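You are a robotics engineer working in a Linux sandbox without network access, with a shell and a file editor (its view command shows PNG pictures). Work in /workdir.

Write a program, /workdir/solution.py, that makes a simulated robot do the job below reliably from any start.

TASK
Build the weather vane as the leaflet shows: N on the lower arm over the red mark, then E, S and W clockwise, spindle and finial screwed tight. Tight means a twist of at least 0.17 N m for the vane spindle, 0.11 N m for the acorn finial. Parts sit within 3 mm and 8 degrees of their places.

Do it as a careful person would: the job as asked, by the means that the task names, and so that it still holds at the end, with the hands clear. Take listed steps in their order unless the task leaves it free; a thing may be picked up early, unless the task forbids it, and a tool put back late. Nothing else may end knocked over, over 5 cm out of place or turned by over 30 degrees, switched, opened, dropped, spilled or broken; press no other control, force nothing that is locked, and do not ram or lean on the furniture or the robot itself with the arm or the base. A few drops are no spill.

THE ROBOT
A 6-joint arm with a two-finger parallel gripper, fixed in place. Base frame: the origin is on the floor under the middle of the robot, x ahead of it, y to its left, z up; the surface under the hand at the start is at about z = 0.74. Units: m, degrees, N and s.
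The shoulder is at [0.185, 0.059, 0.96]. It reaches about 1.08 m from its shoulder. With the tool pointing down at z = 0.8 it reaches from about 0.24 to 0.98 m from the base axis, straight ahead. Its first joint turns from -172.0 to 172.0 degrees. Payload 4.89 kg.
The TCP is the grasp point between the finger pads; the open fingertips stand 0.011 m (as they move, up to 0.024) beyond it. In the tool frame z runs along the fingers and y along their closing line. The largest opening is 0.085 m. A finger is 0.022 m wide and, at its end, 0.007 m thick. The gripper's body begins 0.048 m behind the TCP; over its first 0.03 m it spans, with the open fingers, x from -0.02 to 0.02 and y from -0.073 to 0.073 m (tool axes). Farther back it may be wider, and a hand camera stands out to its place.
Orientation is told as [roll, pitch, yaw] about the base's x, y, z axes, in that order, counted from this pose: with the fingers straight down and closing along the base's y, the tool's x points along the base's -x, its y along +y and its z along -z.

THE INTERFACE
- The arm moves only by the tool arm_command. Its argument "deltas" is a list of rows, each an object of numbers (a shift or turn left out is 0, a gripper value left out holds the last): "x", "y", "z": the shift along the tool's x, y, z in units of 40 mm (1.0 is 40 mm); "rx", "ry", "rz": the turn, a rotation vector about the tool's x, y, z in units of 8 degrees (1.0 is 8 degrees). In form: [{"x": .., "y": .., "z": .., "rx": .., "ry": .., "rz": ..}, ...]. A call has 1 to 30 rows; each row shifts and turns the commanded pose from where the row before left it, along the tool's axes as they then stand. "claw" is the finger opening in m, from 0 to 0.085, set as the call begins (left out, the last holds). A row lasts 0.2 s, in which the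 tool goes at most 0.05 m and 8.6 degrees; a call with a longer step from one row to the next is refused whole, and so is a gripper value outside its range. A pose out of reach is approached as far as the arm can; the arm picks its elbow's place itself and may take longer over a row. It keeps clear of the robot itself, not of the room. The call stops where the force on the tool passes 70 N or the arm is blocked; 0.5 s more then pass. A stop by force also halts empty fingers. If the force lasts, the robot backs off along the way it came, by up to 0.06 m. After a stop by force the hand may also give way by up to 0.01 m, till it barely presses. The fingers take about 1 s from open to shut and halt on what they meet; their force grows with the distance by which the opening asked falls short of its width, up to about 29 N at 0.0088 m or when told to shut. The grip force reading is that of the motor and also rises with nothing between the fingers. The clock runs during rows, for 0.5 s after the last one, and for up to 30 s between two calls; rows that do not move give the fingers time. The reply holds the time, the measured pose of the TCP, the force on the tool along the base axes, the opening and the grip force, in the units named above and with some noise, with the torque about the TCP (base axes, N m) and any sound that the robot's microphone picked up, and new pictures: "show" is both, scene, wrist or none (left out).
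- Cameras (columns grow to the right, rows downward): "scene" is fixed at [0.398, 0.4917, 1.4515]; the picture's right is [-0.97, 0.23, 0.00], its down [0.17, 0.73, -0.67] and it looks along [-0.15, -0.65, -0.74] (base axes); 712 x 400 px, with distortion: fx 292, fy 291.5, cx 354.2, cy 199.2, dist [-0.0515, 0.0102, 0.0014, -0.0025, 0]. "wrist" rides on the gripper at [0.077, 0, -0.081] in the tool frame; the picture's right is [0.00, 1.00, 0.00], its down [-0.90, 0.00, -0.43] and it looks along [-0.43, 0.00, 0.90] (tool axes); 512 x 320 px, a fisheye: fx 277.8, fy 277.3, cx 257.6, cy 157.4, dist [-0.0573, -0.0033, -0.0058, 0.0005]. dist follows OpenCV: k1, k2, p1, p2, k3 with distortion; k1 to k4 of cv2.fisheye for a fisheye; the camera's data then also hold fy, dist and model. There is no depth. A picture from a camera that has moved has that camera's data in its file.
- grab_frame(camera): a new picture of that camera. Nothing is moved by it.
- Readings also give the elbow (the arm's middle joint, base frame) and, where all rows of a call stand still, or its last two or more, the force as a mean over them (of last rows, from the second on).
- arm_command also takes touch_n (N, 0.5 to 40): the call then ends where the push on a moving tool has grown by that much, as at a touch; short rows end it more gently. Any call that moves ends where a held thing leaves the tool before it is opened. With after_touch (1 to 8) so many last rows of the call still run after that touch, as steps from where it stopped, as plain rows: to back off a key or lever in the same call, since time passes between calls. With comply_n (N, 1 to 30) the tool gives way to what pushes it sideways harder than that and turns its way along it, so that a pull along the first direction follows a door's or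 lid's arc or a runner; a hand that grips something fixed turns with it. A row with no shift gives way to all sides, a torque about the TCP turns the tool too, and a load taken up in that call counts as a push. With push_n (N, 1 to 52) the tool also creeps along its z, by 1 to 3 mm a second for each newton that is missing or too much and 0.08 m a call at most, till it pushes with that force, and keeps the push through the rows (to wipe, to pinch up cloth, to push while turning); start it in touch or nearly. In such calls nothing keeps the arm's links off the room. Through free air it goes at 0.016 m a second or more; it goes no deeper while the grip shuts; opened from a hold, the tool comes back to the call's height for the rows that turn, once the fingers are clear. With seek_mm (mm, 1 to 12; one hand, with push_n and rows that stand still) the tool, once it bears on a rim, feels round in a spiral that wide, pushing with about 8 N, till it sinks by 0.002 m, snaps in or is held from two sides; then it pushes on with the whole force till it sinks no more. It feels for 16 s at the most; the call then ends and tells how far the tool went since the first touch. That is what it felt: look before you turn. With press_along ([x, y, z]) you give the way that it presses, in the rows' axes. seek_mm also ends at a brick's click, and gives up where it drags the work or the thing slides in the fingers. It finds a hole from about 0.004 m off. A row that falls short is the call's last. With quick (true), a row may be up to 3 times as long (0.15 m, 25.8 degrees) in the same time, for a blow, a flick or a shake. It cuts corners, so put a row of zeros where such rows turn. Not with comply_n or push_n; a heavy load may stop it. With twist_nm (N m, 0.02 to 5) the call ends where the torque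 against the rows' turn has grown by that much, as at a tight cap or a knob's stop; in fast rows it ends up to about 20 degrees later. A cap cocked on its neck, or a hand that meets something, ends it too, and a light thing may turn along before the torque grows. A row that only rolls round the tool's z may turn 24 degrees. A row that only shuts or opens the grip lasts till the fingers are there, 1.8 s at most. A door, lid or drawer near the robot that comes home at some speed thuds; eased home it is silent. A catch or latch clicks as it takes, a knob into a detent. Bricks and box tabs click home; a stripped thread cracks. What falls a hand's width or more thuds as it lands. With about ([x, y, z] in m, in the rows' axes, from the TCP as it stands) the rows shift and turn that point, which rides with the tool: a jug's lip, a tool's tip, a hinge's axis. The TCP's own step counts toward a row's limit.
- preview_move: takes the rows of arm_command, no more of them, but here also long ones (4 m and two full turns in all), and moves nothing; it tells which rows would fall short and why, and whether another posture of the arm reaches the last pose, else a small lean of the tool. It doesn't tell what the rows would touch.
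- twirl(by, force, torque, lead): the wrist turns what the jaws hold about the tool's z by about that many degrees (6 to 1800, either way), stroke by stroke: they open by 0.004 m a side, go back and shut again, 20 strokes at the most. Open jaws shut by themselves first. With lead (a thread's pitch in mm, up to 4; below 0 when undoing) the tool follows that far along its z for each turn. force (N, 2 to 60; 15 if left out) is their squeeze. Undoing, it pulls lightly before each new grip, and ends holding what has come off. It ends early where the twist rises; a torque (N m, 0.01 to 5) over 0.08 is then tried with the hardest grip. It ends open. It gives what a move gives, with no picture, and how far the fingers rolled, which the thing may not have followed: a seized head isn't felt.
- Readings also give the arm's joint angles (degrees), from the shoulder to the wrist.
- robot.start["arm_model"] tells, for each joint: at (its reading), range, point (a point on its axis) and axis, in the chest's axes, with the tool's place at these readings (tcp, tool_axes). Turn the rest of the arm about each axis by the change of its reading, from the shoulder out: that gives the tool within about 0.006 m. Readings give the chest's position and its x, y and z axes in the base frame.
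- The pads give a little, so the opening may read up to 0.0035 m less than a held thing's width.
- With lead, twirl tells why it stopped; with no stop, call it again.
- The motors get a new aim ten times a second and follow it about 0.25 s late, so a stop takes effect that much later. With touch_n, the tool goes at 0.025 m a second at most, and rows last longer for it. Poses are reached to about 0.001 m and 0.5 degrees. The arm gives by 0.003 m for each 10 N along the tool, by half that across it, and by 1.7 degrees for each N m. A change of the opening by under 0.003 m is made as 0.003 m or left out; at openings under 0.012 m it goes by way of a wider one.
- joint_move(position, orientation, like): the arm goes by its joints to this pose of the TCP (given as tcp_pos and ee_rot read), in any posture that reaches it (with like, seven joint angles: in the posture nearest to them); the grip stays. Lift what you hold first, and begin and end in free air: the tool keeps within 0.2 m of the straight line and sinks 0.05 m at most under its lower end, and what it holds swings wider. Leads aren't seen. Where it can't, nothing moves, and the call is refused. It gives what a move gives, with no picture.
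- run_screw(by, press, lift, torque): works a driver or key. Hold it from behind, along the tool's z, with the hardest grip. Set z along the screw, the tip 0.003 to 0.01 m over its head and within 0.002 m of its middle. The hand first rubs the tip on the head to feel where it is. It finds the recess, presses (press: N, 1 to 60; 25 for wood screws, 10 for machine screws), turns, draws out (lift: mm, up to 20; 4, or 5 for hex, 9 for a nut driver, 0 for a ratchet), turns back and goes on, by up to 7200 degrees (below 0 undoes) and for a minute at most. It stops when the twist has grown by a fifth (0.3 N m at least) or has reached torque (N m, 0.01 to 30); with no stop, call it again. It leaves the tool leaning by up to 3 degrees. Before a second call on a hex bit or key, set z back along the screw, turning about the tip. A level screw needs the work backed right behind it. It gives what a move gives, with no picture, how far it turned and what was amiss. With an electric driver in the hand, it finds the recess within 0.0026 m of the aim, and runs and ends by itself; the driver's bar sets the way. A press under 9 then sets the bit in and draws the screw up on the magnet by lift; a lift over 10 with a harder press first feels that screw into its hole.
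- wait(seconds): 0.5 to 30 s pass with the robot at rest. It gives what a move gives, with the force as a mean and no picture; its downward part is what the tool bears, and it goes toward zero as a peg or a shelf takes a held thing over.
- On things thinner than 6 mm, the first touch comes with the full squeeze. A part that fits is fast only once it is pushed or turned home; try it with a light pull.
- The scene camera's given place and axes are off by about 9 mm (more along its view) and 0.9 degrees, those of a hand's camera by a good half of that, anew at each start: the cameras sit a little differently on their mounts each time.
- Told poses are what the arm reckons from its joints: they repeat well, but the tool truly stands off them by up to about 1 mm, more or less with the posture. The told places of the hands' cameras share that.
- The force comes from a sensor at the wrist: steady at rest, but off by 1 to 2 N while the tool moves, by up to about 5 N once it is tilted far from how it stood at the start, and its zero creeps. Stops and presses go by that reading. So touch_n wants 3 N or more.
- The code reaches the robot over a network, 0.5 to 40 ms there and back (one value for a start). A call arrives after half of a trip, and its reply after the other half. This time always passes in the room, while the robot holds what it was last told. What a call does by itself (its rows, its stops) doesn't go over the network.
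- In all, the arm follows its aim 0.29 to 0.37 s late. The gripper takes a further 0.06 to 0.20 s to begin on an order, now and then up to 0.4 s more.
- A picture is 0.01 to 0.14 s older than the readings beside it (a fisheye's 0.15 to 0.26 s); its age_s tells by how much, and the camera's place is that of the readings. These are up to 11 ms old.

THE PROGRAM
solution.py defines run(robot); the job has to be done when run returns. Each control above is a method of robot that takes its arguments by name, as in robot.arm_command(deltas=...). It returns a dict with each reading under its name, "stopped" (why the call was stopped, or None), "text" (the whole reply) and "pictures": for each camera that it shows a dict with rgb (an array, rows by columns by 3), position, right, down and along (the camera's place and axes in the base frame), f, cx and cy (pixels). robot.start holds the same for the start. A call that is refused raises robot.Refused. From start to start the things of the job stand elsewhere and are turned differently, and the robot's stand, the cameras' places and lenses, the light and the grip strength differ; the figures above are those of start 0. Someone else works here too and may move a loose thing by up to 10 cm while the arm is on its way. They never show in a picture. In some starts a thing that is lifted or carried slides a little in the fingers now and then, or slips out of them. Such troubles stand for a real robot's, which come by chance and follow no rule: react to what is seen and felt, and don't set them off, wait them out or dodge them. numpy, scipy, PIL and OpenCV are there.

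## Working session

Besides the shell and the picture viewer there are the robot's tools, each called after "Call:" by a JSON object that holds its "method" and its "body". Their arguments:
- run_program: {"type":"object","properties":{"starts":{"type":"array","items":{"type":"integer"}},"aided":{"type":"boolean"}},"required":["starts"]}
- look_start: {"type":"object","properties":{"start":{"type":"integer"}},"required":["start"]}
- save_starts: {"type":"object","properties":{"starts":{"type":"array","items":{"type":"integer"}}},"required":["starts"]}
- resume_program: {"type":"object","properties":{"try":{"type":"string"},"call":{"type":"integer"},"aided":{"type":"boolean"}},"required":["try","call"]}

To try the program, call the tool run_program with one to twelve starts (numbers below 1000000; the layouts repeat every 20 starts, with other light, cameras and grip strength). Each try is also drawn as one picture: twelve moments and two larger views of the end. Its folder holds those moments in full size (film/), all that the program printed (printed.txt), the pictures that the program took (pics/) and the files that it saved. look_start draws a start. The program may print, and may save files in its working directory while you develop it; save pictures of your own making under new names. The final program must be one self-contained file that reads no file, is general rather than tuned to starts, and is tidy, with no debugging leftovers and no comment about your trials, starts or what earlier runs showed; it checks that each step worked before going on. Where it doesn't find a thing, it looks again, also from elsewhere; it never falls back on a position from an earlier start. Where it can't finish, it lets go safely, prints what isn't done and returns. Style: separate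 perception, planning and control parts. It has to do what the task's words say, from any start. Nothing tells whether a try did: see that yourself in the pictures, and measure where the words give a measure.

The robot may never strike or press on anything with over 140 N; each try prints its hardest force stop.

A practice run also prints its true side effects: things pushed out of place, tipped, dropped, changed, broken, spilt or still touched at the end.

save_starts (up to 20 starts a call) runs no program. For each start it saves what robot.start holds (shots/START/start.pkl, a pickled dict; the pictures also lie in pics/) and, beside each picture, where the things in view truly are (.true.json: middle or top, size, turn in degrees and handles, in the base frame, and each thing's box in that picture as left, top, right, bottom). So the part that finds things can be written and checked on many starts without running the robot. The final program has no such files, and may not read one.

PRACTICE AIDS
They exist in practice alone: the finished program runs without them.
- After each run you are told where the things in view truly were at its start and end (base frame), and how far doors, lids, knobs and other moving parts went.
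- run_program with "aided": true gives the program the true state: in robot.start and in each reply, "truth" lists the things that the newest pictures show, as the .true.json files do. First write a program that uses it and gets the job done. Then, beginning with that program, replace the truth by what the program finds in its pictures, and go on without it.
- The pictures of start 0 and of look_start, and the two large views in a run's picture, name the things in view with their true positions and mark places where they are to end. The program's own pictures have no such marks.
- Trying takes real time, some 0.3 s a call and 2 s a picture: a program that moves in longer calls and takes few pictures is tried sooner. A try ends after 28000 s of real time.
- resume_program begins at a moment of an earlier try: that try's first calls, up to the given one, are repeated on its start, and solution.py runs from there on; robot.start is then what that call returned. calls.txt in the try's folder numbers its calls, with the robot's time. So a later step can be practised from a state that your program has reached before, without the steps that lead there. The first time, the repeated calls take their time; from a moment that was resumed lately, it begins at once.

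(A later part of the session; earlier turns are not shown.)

View /workdir/pics/sheet0.png

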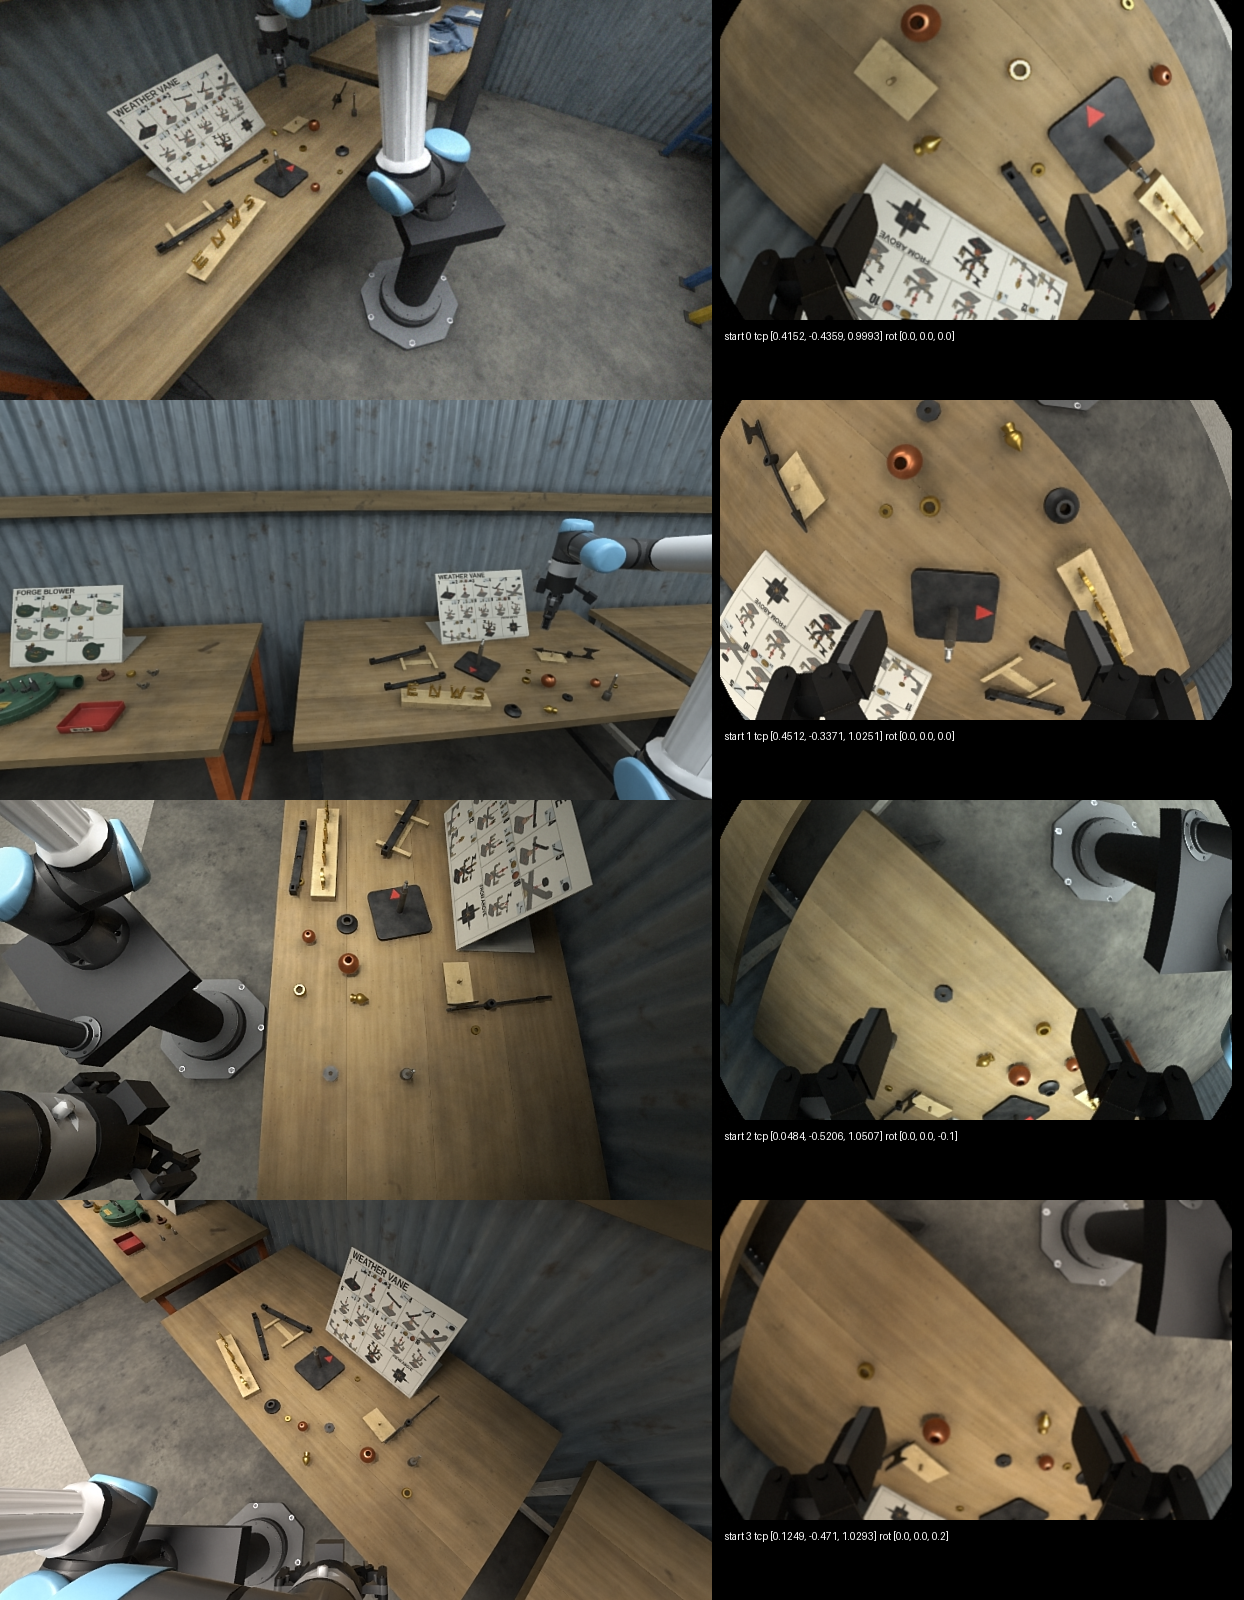

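View /workdir/pics/sheet4.png

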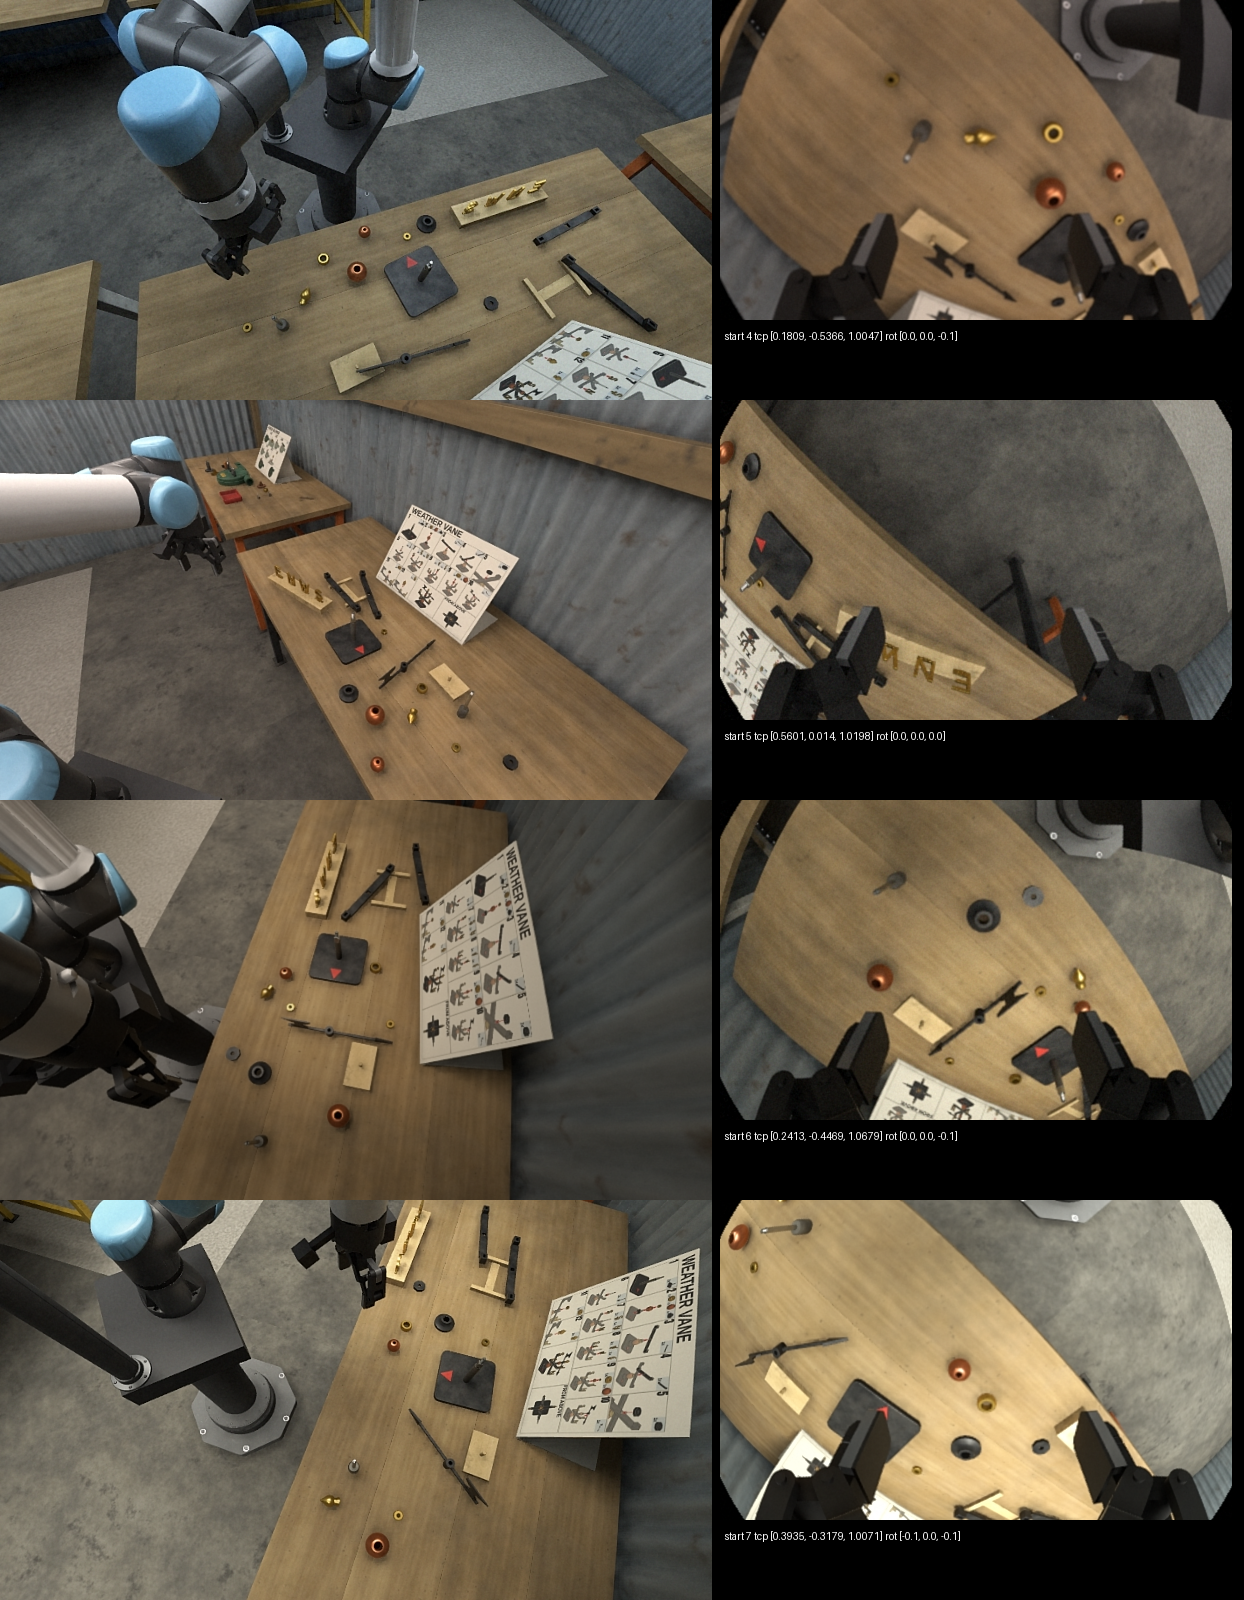

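```bash
cd /workdir; python3 - <<'E'
import json,collections
D=collections.defaultdict(list)
for i in range(20):
    seen={}
    for c in ['scene','wrist']:
        for t in json.load(open(f'shots/{i}/pics/000_{c}.true.json'))['things']:
            seen[(t['name'],tuple(t['centre']))]=t
    for t in seen.values(): D[t['name']].append((i,t))
for n,l in D.items():
    print(n)
    for i,t in l: print('  ',i,t['centre'],t['size'],t['yaw'],t['tilt'],t['foot_top_z'],{k:v for k,v in t.items() if k not in('name','centre','size','yaw','tilt','foot_top_z','box')} or '')
E
```

```text
vane foot
   0 [0.476, -0.251, 0.803] [0.136, 0.136, 0.126] -139.0 0 [0.74, 0.865] 
   1 [0.632, -0.376, 0.803] [0.136, 0.136, 0.126] 86.0 0 [0.74, 0.865] 
   2 [0.614, -0.424, 0.803] [0.136, 0.136, 0.126] 56.0 0 [0.74, 0.865] 
   3 [0.666, -0.38, 0.803] [0.136, 0.136, 0.126] -46.0 0 [0.74, 0.865] 
   4 [0.452, -0.38, 0.803] [0.136, 0.136, 0.126] 143.0 0 [0.74, 0.865] 
   5 [0.652, -0.353, 0.803] [0.136, 0.136, 0.126] -137.0 0 [0.74, 0.865] 
   6 [0.595, -0.295, 0.803] [0.136, 0.136, 0.126] -135.0 0 [0.74, 0.865] 
   7 [0.605, -0.5, 0.803] [0.136, 0.136, 0.126] 139.0 0 [0.74, 0.865] 
   8 [0.59, -0.409, 0.803] [0.136, 0.136, 0.126] 108.0 0 [0.74, 0.865] 
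   9 [0.537, -0.492, 0.803] [0.136, 0.136, 0.126] 136.0 0 [0.74, 0.865] 
   10 [0.512, -0.406, 0.803] [0.136, 0.136, 0.126] 52.0 0 [0.74, 0.865] 
   11 [0.498, -0.357, 0.803] [0.136, 0.136, 0.126] 22.0 0 [0.74, 0.865] 
   12 [0.677, -0.457, 0.803] [0.136, 0.136, 0.126] 45.0 0 [0.74, 0.865] 
   13 [0.521, -0.355, 0.803] [0.136, 0.136, 0.126] -25.0 0 [0.74, 0.865] 
   14 [0.459, -0.366, 0.803] [0.136, 0.136, 0.126] 50.0 0 [0.74, 0.865] 
   15 [0.552, -0.276, 0.803] [0.136, 0.136, 0.126] 90.0 0 [0.74, 0.865] 
   16 [0.412, -0.352, 0.803] [0.136, 0.136, 0.126] -134.0 0 [0.74, 0.865] 
   17 [0.411, -0.413, 0.803] [0.136, 0.136, 0.126] -136.0 0 [0.74, 0.865] 
   18 [0.439, -0.398, 0.803] [0.136, 0.136, 0.126] -31.0 0 [0.74, 0.865] 
   19 [0.349, -0.337, 0.803] [0.136, 0.136, 0.126] 136.0 0 [0.74, 0.865] 
iron skirt
   0 [0.249, -0.338, 0.751] [0.052, 0.052, 0.022] 15.0 0 [0.74, 0.762] 
   1 [0.462, -0.219, 0.751] [0.052, 0.052, 0.022] 154.0 0 [0.74, 0.762] 
   2 [0.501, -0.356, 0.751] [0.052, 0.052, 0.022] 155.0 0 [0.74, 0.762] 
   3 [0.517, -0.23, 0.751] [0.052, 0.052, 0.022] -21.0 0 [0.74, 0.762] 
   4 [0.415, -0.23, 0.751] [0.052, 0.052, 0.022] -148.0 0 [0.74, 0.762] 
   5 [0.473, -0.387, 0.751] [0.052, 0.052, 0.022] 23.0 0 [0.74, 0.762] 
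   6 [0.285, -0.443, 0.751] [0.052, 0.052, 0.022] 7.0 0 [0.74, 0.762] 
   7 [0.647, -0.338, 0.751] [0.052, 0.052, 0.022] -173.0 0 [0.74, 0.762] 
   8 [0.356, -0.512, 0.751] [0.052, 0.052, 0.022] -136.0 0 [0.74, 0.762] 
   9 [0.603, -0.307, 0.751] [0.052, 0.052, 0.022] 152.0 0 [0.74, 0.762] 
   10 [0.16, -0.538, 0.751] [0.052, 0.052, 0.022] -105.0 0 [0.74, 0.762] 
   11 [0.327, -0.424, 0.751] [0.052, 0.052, 0.022] -154.0 0 [0.74, 0.762] 
   12 [0.449, -0.427, 0.751] [0.052, 0.052, 0.022] 57.0 0 [0.74, 0.762] 
   13 [0.474, -0.164, 0.751] [0.052, 0.052, 0.022] 72.0 0 [0.74, 0.762] 
   14 [0.236, -0.586, 0.751] [0.052, 0.052, 0.022] -126.0 0 [0.74, 0.762] 
   15 [0.322, -0.321, 0.751] [0.052, 0.052, 0.022] -16.0 0 [0.74, 0.762] 
   16 [0.625, -0.379, 0.751] [0.052, 0.052, 0.022] -19.0 0 [0.74, 0.762] 
   17 [0.15, -0.659, 0.751] [0.052, 0.052, 0.022] -46.0 0 [0.74, 0.762] 
   18 [0.351, -0.296, 0.751] [0.052, 0.052, 0.022] -163.0 0 [0.74, 0.762] 
   19 [0.288, -0.468, 0.751] [0.052, 0.052, 0.022] 48.0 0 [0.74, 0.762] 
large copper ball
   0 [0.328, -0.498, 0.761] [0.048, 0.048, 0.042] -116.0 0 [0.74, 0.782] 
   1 [0.399, -0.431, 0.761] [0.048, 0.048, 0.042] -54.0 0 [0.74, 0.782] 
   2 [0.425, -0.437, 0.761] [0.048, 0.048, 0.042] 104.0 0 [0.74, 0.782] 
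   3 [0.351, -0.54, 0.761] [0.048, 0.048, 0.042] 103.0 0 [0.74, 0.782] 
   4 [0.31, -0.434, 0.761] [0.048, 0.048, 0.042] -63.0 0 [0.74, 0.782] 
   5 [0.422, -0.467, 0.761] [0.048, 0.048, 0.042] -59.0 0 [0.74, 0.782] 
   6 [0.384, -0.62, 0.761] [0.048, 0.048, 0.042] 50.0 0 [0.74, 0.782] 
   7 [0.246, -0.727, 0.761] [0.048, 0.048, 0.042] 47.0 0 [0.74, 0.782] 
   8 [0.403, -0.784, 0.761] [0.048, 0.048, 0.042] 57.0 0 [0.74, 0.782] 
   9 [0.439, -0.381, 0.761] [0.048, 0.048, 0.042] 118.0 0 [0.74, 0.782] 
   10 [0.268, -0.69, 0.761] [0.048, 0.048, 0.042] 20.0 0 [0.74, 0.782] 
   11 [0.168, -0.464, 0.761] [0.048, 0.048, 0.042] -6.0 0 [0.74, 0.782] 
   12 [0.339, -0.8, 0.761] [0.048, 0.048, 0.042] 144.0 0 [0.74, 0.782] 
   13 [0.394, -0.288, 0.761] [0.048, 0.048, 0.042] -29.0 0 [0.74, 0.782] 
   14 [0.289, -0.695, 0.761] [0.048, 0.048, 0.042] -69.0 0 [0.74, 0.782] 
   15 [0.45, -0.088, 0.761] [0.048, 0.048, 0.042] -164.0 0 [0.74, 0.782] 
   16 [0.189, -0.445, 0.761] [0.048, 0.048, 0.042] -109.0 0 [0.74, 0.782] 
   17 [0.259, -0.565, 0.761] [0.048, 0.048, 0.042] -84.0 0 [0.74, 0.782] 
   18 [0.236, -0.694, 0.761] [0.048, 0.048, 0.042] 117.0 0 [0.74, 0.782] 
   19 [0.506, -0.392, 0.761] [0.048, 0.048, 0.042] -180.0 0 [0.74, 0.782] 
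wide brass collar
   0 [0.387, -0.383, 0.748] [0.029, 0.029, 0.015] 176.0 0 [0.74, 0.755] 
   1 [0.464, -0.402, 0.748] [0.029, 0.029, 0.015] -119.0 0 [0.74, 0.755] 
   2 [0.305, -0.401, 0.748] [0.029, 0.029, 0.015] 39.0 0 [0.74, 0.755] 
   3 [0.244, -0.649, 0.748] [0.029, 0.029, 0.015] 169.0 0 [0.74, 0.755] 
   4 [0.22, -0.439, 0.748] [0.029, 0.029, 0.015] -163.0 0 [0.74, 0.755] 
   5 [0.533, -0.574, 0.748] [0.029, 0.029, 0.015] -122.0 0 [0.74, 0.755] 
   6 [0.656, -0.372, 0.748] [0.029, 0.029, 0.015] -46.0 0 [0.74, 0.755] 
   7 [0.55, -0.306, 0.748] [0.029, 0.029, 0.015] -116.0 0 [0.74, 0.755] 
   8 [0.469, -0.333, 0.748] [0.029, 0.029, 0.015] -25.0 0 [0.74, 0.755] 
   9 [0.262, -0.799, 0.748] [0.029, 0.029, 0.015] -52.0 0 [0.74, 0.755] 
   10 [0.366, -0.347, 0.748] [0.029, 0.029, 0.015] -163.0 0 [0.74, 0.755] 
   11 [0.296, -0.348, 0.748] [0.029, 0.029, 0.015] 51.0 0 [0.74, 0.755] 
   12 [0.414, -0.59, 0.748] [0.029, 0.029, 0.015] -62.0 0 [0.74, 0.755] 
   13 [0.313, -0.444, 0.748] [0.029, 0.029, 0.015] -12.0 0 [0.74, 0.755] 
   14 [0.585, -0.576, 0.748] [0.029, 0.029, 0.015] -37.0 0 [0.74, 0.755] 
   15 [0.192, -0.37, 0.748] [0.029, 0.029, 0.015] 77.0 0 [0.74, 0.755] 
   16 [0.247, -0.382, 0.748] [0.029, 0.029, 0.015] -147.0 0 [0.74, 0.755] 
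   17 [0.336, -0.534, 0.748] [0.029, 0.029, 0.015] -122.0 0 [0.74, 0.755] 
   18 [0.171, -0.534, 0.748] [0.029, 0.029, 0.015] 98.0 0 [0.74, 0.755] 
   19 [0.42, -0.538, 0.748] [0.029, 0.029, 0.015] -141.0 0 [0.74, 0.755] 
compass arm
   0 [0.729, -0.095, 0.762] [0.232, 0.022, 0.02] -147.0 0 [0.752, 0.772] 
   0 [0.615, -0.332, 0.75] [0.232, 0.022, 0.02] 33.0 0 [0.74, 0.76] 
   1 [0.77, -0.145, 0.75] [0.232, 0.022, 0.02] 56.0 0 [0.74, 0.76] 
   1 [0.894, -0.224, 0.761] [0.232, 0.022, 0.02] -125.0 6 [0.74, 0.783] 
   2 [0.55, -0.13, 0.755] [0.232, 0.022, 0.02] 41.0 3 [0.74, 0.77] 
   2 [0.818, -0.249, 0.762] [0.232, 0.022, 0.02] -162.0 0 [0.752, 0.772] 
   3 [0.811, -0.144, 0.75] [0.232, 0.022, 0.02] 21.0 0 [0.74, 0.76] 
   3 [0.887, -0.239, 0.76] [0.232, 0.022, 0.02] 60.0 5 [0.74, 0.78] 
   4 [0.764, -0.064, 0.75] [0.232, 0.022, 0.02] -129.0 0 [0.74, 0.76] 
   4 [0.867, -0.214, 0.757] [0.232, 0.022, 0.02] -21.0 9 [0.74, 0.774] 
   5 [0.854, -0.259, 0.762] [0.232, 0.022, 0.02] -134.0 0 [0.752, 0.772] 
   5 [0.868, -0.36, 0.762] [0.232, 0.022, 0.02] -153.0 15 [0.74, 0.784] 
   6 [0.782, -0.163, 0.757] [0.232, 0.022, 0.02] -162.0 4 [0.74, 0.773] 
   6 [0.958, -0.184, 0.75] [0.232, 0.022, 0.02] -122.0 0 [0.74, 0.76] 
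   7 [0.915, -0.13, 0.757] [0.232, 0.022, 0.02] -128.0 4 [0.74, 0.775] 
   7 [0.909, -0.276, 0.762] [0.232, 0.022, 0.02] -132.0 0 [0.752, 0.772] 
   8 [0.834, -0.144, 0.75] [0.232, 0.022, 0.02] -149.0 0 [0.74, 0.76] 
   8 [0.789, 0.058, 0.75] [0.232, 0.022, 0.02] -140.0 0 [0.74, 0.76] 
   9 [0.822, -0.229, 0.75] [0.232, 0.022, 0.02] -127.0 0 [0.74, 0.76] 
   9 [0.951, -0.388, 0.752] [0.232, 0.022, 0.02] 167.0 1 [0.74, 0.765] 
   10 [0.673, -0.14, 0.762] [0.232, 0.022, 0.02] -135.0 0 [0.752, 0.772] 
   10 [0.8, -0.236, 0.757] [0.232, 0.022, 0.02] 113.0 3 [0.74, 0.774] 
   11 [0.678, -0.124, 0.76] [0.232, 0.022, 0.02] 46.0 5 [0.74, 0.78] 
   11 [0.695, -0.239, 0.762] [0.232, 0.022, 0.02] -121.0 0 [0.752, 0.772] 
   12 [0.836, -0.322, 0.762] [0.232, 0.022, 0.02] -142.0 0 [0.752, 0.772] 
   12 [0.782, -0.243, 0.75] [0.232, 0.022, 0.02] 50.0 0 [0.74, 0.76] 
   13 [0.967, -0.108, 0.757] [0.232, 0.022, 0.02] -151.0 4 [0.74, 0.775] 
   13 [0.877, -0.232, 0.762] [0.232, 0.022, 0.02] -150.0 0 [0.752, 0.772] 
   14 [0.756, -0.201, 0.75] [0.232, 0.022, 0.02] 41.0 0 [0.74, 0.76] 
   14 [0.8, -0.334, 0.762] [0.232, 0.022, 0.02] -113.0 0 [0.752, 0.772] 
   15 [0.79, -0.116, 0.762] [0.232, 0.022, 0.02] -152.0 0 [0.752, 0.772] 
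   15 [0.858, -0.147, 0.762] [0.232, 0.022, 0.02] -136.0 0 [0.752, 0.772] 
   16 [0.499, -0.237, 0.75] [0.232, 0.022, 0.02] -47.0 0 [0.74, 0.76] 
   16 [0.924, -0.133, 0.759] [0.232, 0.022, 0.02] 42.0 5 [0.74, 0.778] 
   17 [0.64, -0.132, 0.75] [0.232, 0.022, 0.02] -136.0 0 [0.74, 0.76] 
   17 [0.801, -0.371, 0.762] [0.232, 0.022, 0.02] -129.0 0 [0.752, 0.772] 
   18 [0.67, -0.236, 0.75] [0.232, 0.022, 0.02] -143.0 0 [0.74, 0.76] 
   18 [0.681, -0.352, 0.76] [0.232, 0.022, 0.02] 37.0 5 [0.74, 0.78] 
   19 [0.491, -0.077, 0.75] [0.232, 0.022, 0.02] 49.0 0 [0.74, 0.76] 
   19 [0.839, -0.219, 0.75] [0.232, 0.022, 0.02] -134.0 0 [0.74, 0.76] 
iron washer
   0 [0.191, -0.686, 0.744] [0.032, 0.032, 0.008] 26.0 0 [0.74, 0.748] 
   1 [0.331, -0.401, 0.744] [0.032, 0.032, 0.008] -145.0 0 [0.74, 0.748] 
   2 [0.226, -0.582, 0.744] [0.032, 0.032, 0.008] 107.0 0 [0.74, 0.748] 
   3 [0.442, -0.422, 0.744] [0.032, 0.032, 0.008] 50.0 0 [0.74, 0.748] 
   4 [0.621, -0.36, 0.744] [0.032, 0.032, 0.008] -65.0 0 [0.74, 0.748] 
   5 [0.389, -0.787, 0.744] [0.032, 0.032, 0.008] -35.0 0 [0.74, 0.748] 
   6 [0.253, -0.368, 0.744] [0.032, 0.032, 0.008] 49.0 0 [0.74, 0.748] 
   7 [0.648, -0.209, 0.744] [0.032, 0.032, 0.008] 128.0 0 [0.74, 0.748] 
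   8 [0.672, -0.303, 0.744] [0.032, 0.032, 0.008] -60.0 0 [0.74, 0.748] 
   9 [0.37, -0.557, 0.744] [0.032, 0.032, 0.008] 175.0 0 [0.74, 0.748] 
   10 [0.439, -0.298, 0.744] [0.032, 0.032, 0.008] -95.0 0 [0.74, 0.748] 
   11 [0.426, -0.467, 0.744] [0.032, 0.032, 0.008] -149.0 0 [0.74, 0.748] 
   12 [0.601, -0.282, 0.744] [0.032, 0.032, 0.008] -164.0 0 [0.74, 0.748] 
   13 [0.634, -0.46, 0.744] [0.032, 0.032, 0.008] 94.0 0 [0.74, 0.748] 
   14 [0.453, -0.568, 0.744] [0.032, 0.032, 0.008] 98.0 0 [0.74, 0.748] 
   15 [0.34, -0.223, 0.744] [0.032, 0.032, 0.008] 110.0 0 [0.74, 0.748] 
   16 [0.412, -0.187, 0.744] [0.032, 0.032, 0.008] 119.0 0 [0.74, 0.748] 
   17 [0.51, -0.483, 0.744] [0.032, 0.032, 0.008] 39.0 0 [0.74, 0.748] 
   18 [0.513, -0.543, 0.744] [0.032, 0.032, 0.008] -87.0 0 [0.74, 0.748] 
   19 [0.191, -0.524, 0.744] [0.032, 0.032, 0.008] 71.0 0 [0.74, 0.748] 
small copper ball
   0 [0.373, -0.171, 0.754] [0.032, 0.032, 0.028] -55.0 0 [0.74, 0.768] 
   1 [0.261, -0.536, 0.754] [0.032, 0.032, 0.028] -14.0 0 [0.74, 0.768] 
   2 [0.41, -0.319, 0.754] [0.032, 0.032, 0.028] -148.0 0 [0.74, 0.768] 
   3 [0.444, -0.339, 0.754] [0.032, 0.032, 0.028] -49.0 0 [0.74, 0.768] 
   4 [0.279, -0.329, 0.754] [0.032, 0.032, 0.028] 133.0 0 [0.74, 0.768] 
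   5 [0.313, -0.494, 0.754] [0.032, 0.032, 0.028] -110.0 0 [0.74, 0.768] 
   6 [0.457, -0.259, 0.754] [0.032, 0.032, 0.028] 101.0 0 [0.74, 0.768] 
   7 [0.491, -0.344, 0.754] [0.032, 0.032, 0.028] -4.0 0 [0.74, 0.768] 
   8 [0.273, -0.702, 0.754] [0.032, 0.032, 0.028] 73.0 0 [0.74, 0.768] 
   9 [0.581, -0.613, 0.754] [0.032, 0.032, 0.028] 73.0 0 [0.74, 0.768] 
   10 [0.416, -0.559, 0.754] [0.032, 0.032, 0.028] -105.0 0 [0.74, 0.768] 
   11 [0.312, -0.257, 0.754] [0.032, 0.032, 0.028] 60.0 0 [0.74, 0.768] 
   12 [0.492, -0.542, 0.754] [0.032, 0.032, 0.028] 62.0 0 [0.74, 0.768] 
   13 [0.419, -0.484, 0.754] [0.032, 0.032, 0.028] -132.0 0 [0.74, 0.768] 
   14 [0.392, -0.516, 0.754] [0.032, 0.032, 0.028] 69.0 0 [0.74, 0.768] 
   15 [0.31, -0.596, 0.754] [0.032, 0.032, 0.028] 6.0 0 [0.74, 0.768] 
   16 [0.337, -0.269, 0.754] [0.032, 0.032, 0.028] -153.0 0 [0.74, 0.768] 
   17 [0.59, -0.521, 0.754] [0.032, 0.032, 0.028] -10.0 0 [0.74, 0.768] 
   18 [0.524, -0.706, 0.754] [0.032, 0.032, 0.028] 81.0 0 [0.74, 0.768] 
   19 [0.152, -0.456, 0.754] [0.032, 0.032, 0.028] -38.0 0 [0.74, 0.768] 
small brass ring
   0 [0.279, -0.234, 0.744] [0.02, 0.02, 0.008] -28.0 0 [0.74, 0.748] 
   0 [0.527, -0.349, 0.744] [0.02, 0.02, 0.008] -125.0 0 [0.74, 0.748] 
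   1 [0.47, -0.468, 0.744] [0.02, 0.02, 0.008] -16.0 0 [0.74, 0.748] 
   1 [0.202, -0.578, 0.744] [0.02, 0.02, 0.008] 52.0 0 [0.74, 0.748] 
   2 [0.514, -0.743, 0.744] [0.02, 0.02, 0.008] -22.0 0 [0.74, 0.748] 
   2 [0.504, -0.185, 0.744] [0.02, 0.02, 0.008] -35.0 1 [0.74, 0.748] 
   3 [0.473, -0.287, 0.744] [0.02, 0.02, 0.008] -54.0 0 [0.74, 0.748] 
   3 [0.619, -0.514, 0.744] [0.02, 0.02, 0.008] -110.0 0 [0.74, 0.748] 
   4 [0.147, -0.654, 0.744] [0.02, 0.02, 0.008] 139.0 0 [0.74, 0.748] 
   4 [0.382, -0.288, 0.744] [0.02, 0.02, 0.008] -60.0 0 [0.74, 0.748] 
   5 [0.713, -0.44, 0.744] [0.02, 0.02, 0.008] 153.0 0 [0.74, 0.748] 
   5 [0.395, -0.665, 0.744] [0.02, 0.02, 0.008] 62.0 0 [0.74, 0.748] 
   6 [0.421, -0.343, 0.744] [0.02, 0.02, 0.008] -23.0 0 [0.74, 0.748] 
   6 [0.598, -0.515, 0.744] [0.02, 0.02, 0.008] -99.0 0 [0.74, 0.748] 
   7 [0.312, -0.697, 0.744] [0.02, 0.02, 0.008] 123.0 0 [0.74, 0.748] 
   7 [0.713, -0.433, 0.744] [0.02, 0.02, 0.008] -33.0 0 [0.74, 0.748] 
   8 [0.657, -0.554, 0.744] [0.02, 0.02, 0.008] 66.0 0 [0.74, 0.748] 
   8 [0.494, -0.556, 0.744] [0.02, 0.02, 0.008] 70.0 0 [0.74, 0.748] 
   9 [0.405, -0.759, 0.744] [0.02, 0.02, 0.008] 152.0 0 [0.74, 0.748] 
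   9 [0.699, -0.407, 0.744] [0.02, 0.02, 0.008] 141.0 0 [0.74, 0.748] 
   10 [0.207, -0.601, 0.744] [0.02, 0.02, 0.008] 174.0 0 [0.74, 0.748] 
   10 [0.461, -0.621, 0.744] [0.02, 0.02, 0.008] 27.0 0 [0.74, 0.748] 
   11 [0.285, -0.519, 0.744] [0.02, 0.02, 0.008] -67.0 0 [0.74, 0.748] 
   11 [0.194, -0.402, 0.744] [0.02, 0.02, 0.008] 26.0 0 [0.74, 0.748] 
   12 [0.199, -0.61, 0.744] [0.02, 0.02, 0.008] 98.0 0 [0.74, 0.748] 
   12 [0.333, -0.504, 0.744] [0.02, 0.02, 0.008] -124.0 0 [0.74, 0.748] 
   13 [0.627, -0.536, 0.744] [0.02, 0.02, 0.008] 56.0 0 [0.74, 0.748] 
   13 [0.305, -0.373, 0.744] [0.02, 0.02, 0.008] 37.0 0 [0.74, 0.748] 
   14 [0.324, -0.593, 0.744] [0.02, 0.02, 0.008] -111.0 0 [0.74, 0.748] 
   14 [0.512, -0.829, 0.744] [0.02, 0.02, 0.008] 84.0 0 [0.74, 0.748] 
   15 [0.243, -0.388, 0.744] [0.02, 0.02, 0.008] 146.0 0 [0.74, 0.748] 
   15 [0.258, -0.473, 0.744] [0.02, 0.02, 0.008] 74.0 0 [0.74, 0.748] 
   16 [0.548, -0.469, 0.744] [0.02, 0.02, 0.008] 132.0 0 [0.74, 0.748] 
   16 [0.427, -0.532, 0.744] [0.02, 0.02, 0.008] 132.0 0 [0.74, 0.748] 
   17 [0.294, -0.656, 0.744] [0.02, 0.02, 0.008] 133.0 0 [0.74, 0.748] 
   17 [0.461, -0.509, 0.744] [0.02, 0.02, 0.008] 63.0 0 [0.74, 0.748] 
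   18 [0.289, -0.382, 0.744] [0.02, 0.02, 0.008] 0.0 0 [0.74, 0.748] 
   18 [0.116, -0.572, 0.744] [0.02, 0.02, 0.008] 113.0 0 [0.74, 0.748] 
   19 [0.374, -0.737, 0.744] [0.02, 0.02, 0.008] 92.0 0 [0.74, 0.748] 
   19 [0.221, -0.744, 0.744] [0.02, 0.02, 0.008] -87.0 0 [0.74, 0.748] 
vane arrow
   0 [0.179, -0.707, 0.776] [0.258, 0.02, 0.056] -116.0 0 [0.748, 0.804] 
   1 [0.378, -0.668, 0.771] [0.258, 0.02, 0.056] 30.0 5 [0.731, 0.811] 
   2 [0.596, -0.741, 0.768] [0.258, 0.02, 0.056] -38.0 0 [0.74, 0.796] 
   3 [0.466, -0.688, 0.768] [0.258, 0.02, 0.056] -51.0 0 [0.74, 0.796] 
   4 [0.499, -0.541, 0.769] [0.258, 0.02, 0.056] 40.0 1 [0.738, 0.8] 
   5 [0.604, -0.529, 0.768] [0.258, 0.02, 0.056] -33.0 0 [0.74, 0.796] 
   6 [0.482, -0.466, 0.768] [0.258, 0.02, 0.056] -45.0 0 [0.74, 0.796] 
   7 [0.459, -0.632, 0.768] [0.258, 0.02, 0.056] 96.0 0 [0.74, 0.796] 
   8 [0.658, -0.608, 0.749] [0.258, 0.02, 0.056] -122.0 90 [0.733, 0.765] 
   9 [0.424, -0.757, 0.768] [0.258, 0.02, 0.056] 134.0 0 [0.74, 0.796] 
   10 [0.231, -0.347, 0.768] [0.258, 0.02, 0.056] 54.0 0 [0.74, 0.796] 
   11 [0.025, -0.633, 0.768] [0.258, 0.02, 0.056] 128.0 0 [0.74, 0.796] 
   12 [0.577, -0.785, 0.768] [0.258, 0.02, 0.056] -1.0 0 [0.74, 0.796] 
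   13 [0.429, -0.738, 0.769] [0.258, 0.02, 0.056] -73.0 2 [0.738, 0.8] 
   14 [0.512, -0.582, 0.768] [0.258, 0.02, 0.056] 44.0 0 [0.74, 0.796] 
   15 [0.437, -0.513, 0.78] [0.258, 0.02, 0.056] 145.0 0 [0.752, 0.808] 
   16 [0.461, -0.683, 0.768] [0.258, 0.02, 0.056] -45.0 0 [0.74, 0.796] 
   17 [0.359, -0.728, 0.78] [0.258, 0.02, 0.056] -150.0 0 [0.752, 0.808] 
   18 [0.326, -0.534, 0.768] [0.258, 0.02, 0.056] 132.0 0 [0.74, 0.796] 
   19 [0.28, -0.713, 0.768] [0.258, 0.02, 0.056] 137.0 0 [0.74, 0.796] 
east letter
   0 [0.696, 0.044, 0.78] [0.034, 0.006, 0.063] -126.0 0 [0.749, 0.812] 
   1 [0.737, -0.059, 0.78] [0.034, 0.006, 0.063] -145.0 0 [0.749, 0.812] 
   2 [0.686, -0.099, 0.78] [0.034, 0.006, 0.063] -137.0 0 [0.749, 0.812] 
   3 [0.765, -0.03, 0.78] [0.034, 0.006, 0.063] -148.0 0 [0.749, 0.812] 
   4 [0.651, -0.01, 0.78] [0.034, 0.006, 0.063] -135.0 0 [0.749, 0.812] 
   5 [0.875, -0.011, 0.78] [0.034, 0.006, 0.063] -116.0 0 [0.749, 0.812] 
   6 [0.788, 0.026, 0.78] [0.034, 0.006, 0.063] -135.0 0 [0.749, 0.812] 
   7 [0.762, -0.002, 0.78] [0.034, 0.006, 0.063] -137.0 0 [0.749, 0.812] 
   8 [0.82, -0.038, 0.78] [0.034, 0.006, 0.063] -140.0 0 [0.749, 0.812] 
   9 [0.804, -0.089, 0.78] [0.034, 0.006, 0.063] -136.0 0 [0.749, 0.812] 
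   10 [0.65, -0.063, 0.78] [0.034, 0.006, 0.063] -139.0 0 [0.749, 0.812] 
   11 [0.518, -0.039, 0.78] [0.034, 0.006, 0.063] -130.0 0 [0.749, 0.812] 
   12 [0.825, -0.085, 0.78] [0.034, 0.006, 0.063] -146.0 0 [0.749, 0.812] 
   13 [0.805, -0.086, 0.78] [0.034, 0.006, 0.063] -145.0 0 [0.749, 0.812] 
   14 [0.706, -0.133, 0.78] [0.034, 0.006, 0.063] -133.0 0 [0.749, 0.812] 
   15 [0.732, 0.054, 0.78] [0.034, 0.006, 0.063] -141.0 0 [0.749, 0.812] 
   16 [0.667, -0.021, 0.78] [0.034, 0.006, 0.063] -114.0 0 [0.749, 0.812] 
   17 [0.747, -0.173, 0.78] [0.034, 0.006, 0.063] -134.0 0 [0.749, 0.812] 
   18 [0.575, -0.062, 0.78] [0.034, 0.006, 0.063] -135.0 0 [0.749, 0.812] 
   19 [0.644, -0.038, 0.78] [0.034, 0.006, 0.063] -115.0 0 [0.749, 0.812] 
north letter
   0 [0.655, -0.013, 0.78] [0.034, 0.006, 0.063] -126.0 0 [0.749, 0.812] 
   1 [0.679, -0.099, 0.78] [0.034, 0.006, 0.063] -145.0 0 [0.749, 0.812] 
   2 [0.634, -0.147, 0.78] [0.034, 0.006, 0.063] -137.0 0 [0.749, 0.812] 
   3 [0.706, -0.067, 0.78] [0.034, 0.006, 0.063] -148.0 0 [0.749, 0.812] 
   4 [0.602, -0.059, 0.78] [0.034, 0.006, 0.063] -135.0 0 [0.749, 0.812] 
   5 [0.845, -0.074, 0.78] [0.034, 0.006, 0.063] -116.0 0 [0.749, 0.812] 
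   6 [0.739, -0.024, 0.78] [0.034, 0.006, 0.063] -135.0 0 [0.749, 0.812] 
   7 [0.711, -0.05, 0.78] [0.034, 0.006, 0.063] -137.0 0 [0.749, 0.812] 
   8 [0.766, -0.084, 0.78] [0.034, 0.006, 0.063] -140.0 0 [0.749, 0.812] 
   9 [0.754, -0.138, 0.78] [0.034, 0.006, 0.063] -136.0 0 [0.749, 0.812] 
   10 [0.597, -0.109, 0.78] [0.034, 0.006, 0.063] -139.0 0 [0.749, 0.812] 
   11 [0.473, -0.092, 0.78] [0.034, 0.006, 0.063] -130.0 0 [0.749, 0.812] 
   12 [0.768, -0.124, 0.78] [0.034, 0.006, 0.063] -146.0 0 [0.749, 0.812] 
   13 [0.748, -0.126, 0.78] [0.034, 0.006, 0.063] -145.0 0 [0.749, 0.812] 
   14 [0.658, -0.184, 0.78] [0.034, 0.006, 0.063] -133.0 0 [0.749, 0.812] 
   15 [0.677, 0.01, 0.78] [0.034, 0.006, 0.063] -141.0 0 [0.749, 0.812] 
   16 [0.639, -0.086, 0.78] [0.034, 0.006, 0.063] -114.0 0 [0.749, 0.812] 
   17 [0.698, -0.224, 0.78] [0.034, 0.006, 0.063] -134.0 0 [0.749, 0.812] 
   18 [0.525, -0.111, 0.78] [0.034, 0.006, 0.063] -135.0 0 [0.749, 0.812] 
   19 [0.614, -0.102, 0.78] [0.034, 0.006, 0.063] -115.0 0 [0.749, 0.812] 
west letter
   0 [0.614, -0.069, 0.78] [0.049, 0.006, 0.063] -126.0 0 [0.749, 0.812] 
   1 [0.621, -0.139, 0.78] [0.049, 0.006, 0.063] -145.0 0 [0.749, 0.812] 
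   2 [0.583, -0.195, 0.78] [0.049, 0.006, 0.063] -137.0 0 [0.749, 0.812] 
   3 [0.647, -0.104, 0.78] [0.049, 0.006, 0.063] -148.0 0 [0.749, 0.812] 
   4 [0.552, -0.108, 0.78] [0.049, 0.006, 0.063] -135.0 0 [0.749, 0.812] 
   5 [0.814, -0.137, 0.78] [0.049, 0.006, 0.063] -116.0 0 [0.749, 0.812] 
   6 [0.689, -0.073, 0.78] [0.049, 0.006, 0.063] -135.0 0 [0.749, 0.812] 
   7 [0.661, -0.098, 0.78] [0.049, 0.006, 0.063] -137.0 0 [0.749, 0.812] 
   8 [0.713, -0.129, 0.78] [0.049, 0.006, 0.063] -140.0 0 [0.749, 0.812] 
   9 [0.704, -0.187, 0.78] [0.049, 0.006, 0.063] -136.0 0 [0.749, 0.812] 
   10 [0.544, -0.155, 0.78] [0.049, 0.006, 0.063] -139.0 0 [0.749, 0.812] 
   11 [0.427, -0.146, 0.78] [0.049, 0.006, 0.063] -130.0 0 [0.749, 0.812] 
   12 [0.71, -0.164, 0.78] [0.049, 0.006, 0.063] -146.0 0 [0.749, 0.812] 
   13 [0.691, -0.167, 0.78] [0.049, 0.006, 0.063] -145.0 0 [0.749, 0.812] 
   14 [0.61, -0.235, 0.78] [0.049, 0.006, 0.063] -133.0 0 [0.749, 0.812] 
   15 [0.623, -0.033, 0.78] [0.049, 0.006, 0.063] -141.0 0 [0.749, 0.812] 
   16 [0.611, -0.15, 0.78] [0.049, 0.006, 0.063] -114.0 0 [0.749, 0.812] 
   17 [0.65, -0.274, 0.78] [0.049, 0.006, 0.063] -134.0 0 [0.749, 0.812] 
   18 [0.475, -0.161, 0.78] [0.049, 0.006, 0.063] -135.0 0 [0.749, 0.812] 
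   19 [0.584, -0.165, 0.78] [0.049, 0.006, 0.063] -115.0 0 [0.749, 0.812] 
south letter
   0 [0.573, -0.126, 0.78] [0.034, 0.006, 0.063] -126.0 0 [0.749, 0.812] 
   1 [0.564, -0.179, 0.78] [0.034, 0.006, 0.063] -145.0 0 [0.749, 0.812] 
   2 [0.532, -0.243, 0.78] [0.034, 0.006, 0.063] -137.0 0 [0.749, 0.812] 
   3 [0.587, -0.142, 0.78] [0.034, 0.006, 0.063] -148.0 0 [0.749, 0.812] 
   4 [0.503, -0.158, 0.78] [0.034, 0.006, 0.063] -135.0 0 [0.749, 0.812] 
   5 [0.784, -0.2, 0.78] [0.034, 0.006, 0.063] -116.0 0 [0.749, 0.812] 
   6 [0.639, -0.122, 0.78] [0.034, 0.006, 0.063] -135.0 0 [0.749, 0.812] 
   7 [0.61, -0.146, 0.78] [0.034, 0.006, 0.063] -137.0 0 [0.749, 0.812] 
   8 [0.659, -0.174, 0.78] [0.034, 0.006, 0.063] -140.0 0 [0.749, 0.812] 
   9 [0.654, -0.236, 0.78] [0.034, 0.006, 0.063] -136.0 0 [0.749, 0.812] 
   10 [0.491, -0.2, 0.78] [0.034, 0.006, 0.063] -139.0 0 [0.749, 0.812] 
   11 [0.382, -0.199, 0.78] [0.034, 0.006, 0.063] -130.0 0 [0.749, 0.812] 
   12 [0.652, -0.203, 0.78] [0.034, 0.006, 0.063] -146.0 0 [0.749, 0.812] 
   13 [0.634, -0.207, 0.78] [0.034, 0.006, 0.063] -145.0 0 [0.749, 0.812] 
   14 [0.563, -0.287, 0.78] [0.034, 0.006, 0.063] -133.0 0 [0.749, 0.812] 
   15 [0.568, -0.077, 0.78] [0.034, 0.006, 0.063] -141.0 0 [0.749, 0.812] 
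   16 [0.583, -0.214, 0.78] [0.034, 0.006, 0.063] -114.0 0 [0.749, 0.812] 
   17 [0.602, -0.325, 0.78] [0.034, 0.006, 0.063] -134.0 0 [0.749, 0.812] 
   18 [0.425, -0.21, 0.78] [0.034, 0.006, 0.063] -135.0 0 [0.749, 0.812] 
   19 [0.555, -0.229, 0.78] [0.034, 0.006, 0.063] -115.0 0 [0.749, 0.812] 
vane spindle
   0 [0.149, -0.561, 0.794] [0.024, 0.024, 0.107] -156.0 0 [0.74, 0.847] 
   1 [0.225, -0.482, 0.794] [0.024, 0.024, 0.107] -123.0 0 [0.74, 0.847] 
   2 [0.334, -0.695, 0.794] [0.024, 0.024, 0.107] -158.0 0 [0.74, 0.847] 
   3 [0.33, -0.672, 0.794] [0.024, 0.024, 0.107] -133.0 0 [0.74, 0.847] 
   4 [0.217, -0.614, 0.794] [0.024, 0.024, 0.107] -155.0 0 [0.74, 0.847] 
   5 [0.486, -0.679, 0.794] [0.024, 0.024, 0.107] -108.0 0 [0.74, 0.847] 
   6 [0.222, -0.572, 0.794] [0.024, 0.024, 0.107] -145.0 0 [0.74, 0.847] 
   7 [0.272, -0.568, 0.794] [0.024, 0.024, 0.107] -152.0 0 [0.74, 0.847] 
   8 [0.435, -0.537, 0.794] [0.024, 0.024, 0.107] -123.0 0 [0.74, 0.847] 
   9 [0.369, -0.828, 0.794] [0.024, 0.024, 0.107] -128.0 0 [0.74, 0.847] 
   10 [0.113, -0.667, 0.794] [0.024, 0.024, 0.107] -157.0 0 [0.74, 0.847] 
   11 [0.243, -0.684, 0.794] [0.024, 0.024, 0.107] -154.0 0 [0.74, 0.847] 
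   12 [0.393, -0.747, 0.794] [0.024, 0.024, 0.107] -132.0 0 [0.74, 0.847] 
   13 [0.24, -0.663, 0.794] [0.024, 0.024, 0.107] -98.0 0 [0.74, 0.847] 
   14 [0.166, -0.61, 0.794] [0.024, 0.024, 0.107] -144.0 0 [0.74, 0.847] 
   15 [0.21, -0.444, 0.794] [0.024, 0.024, 0.107] -144.0 0 [0.74, 0.847] 
   16 [0.348, -0.66, 0.794] [0.024, 0.024, 0.107] -97.0 0 [0.74, 0.847] 
   17 [0.213, -0.71, 0.794] [0.024, 0.024, 0.107] -168.0 0 [0.74, 0.847] 
   18 [0.253, -0.622, 0.794] [0.024, 0.024, 0.107] -124.0 0 [0.74, 0.847] 
   19 [0.123, -0.53, 0.794] [0.024, 0.024, 0.107] -122.0 0 [0.74, 0.847] 
```

Call:
{"method": "look_start", "body": {"start": 4}}

```text
clock: 0.0
tcp_pos: [0.1809, -0.5366, 1.0047]
ee_rot: [0.0, 0.0, -0.1]
contact_force: [0.0, 0.0, 0.0]
ft_torque: [0.0, 0.0, 0.0]
width: 0.0852
grasp_force: 0.0
joint angles: [-91.4, 8.8, 0.0, 101.1, 109.9, 90.0, -91.3]
elbow: [0.065, -0.0649, 1.38]
chest position: [-0.0001, -0.0, 0.96]
chest axes: [[1.0, 0.0, 0.0], [0.0, 1.0, 0.0], [0.0, 0.0, 1.0]]
pictures: runs/002_start4/pics/000_scene.png, runs/002_start4/pics/000_wrist.png
```

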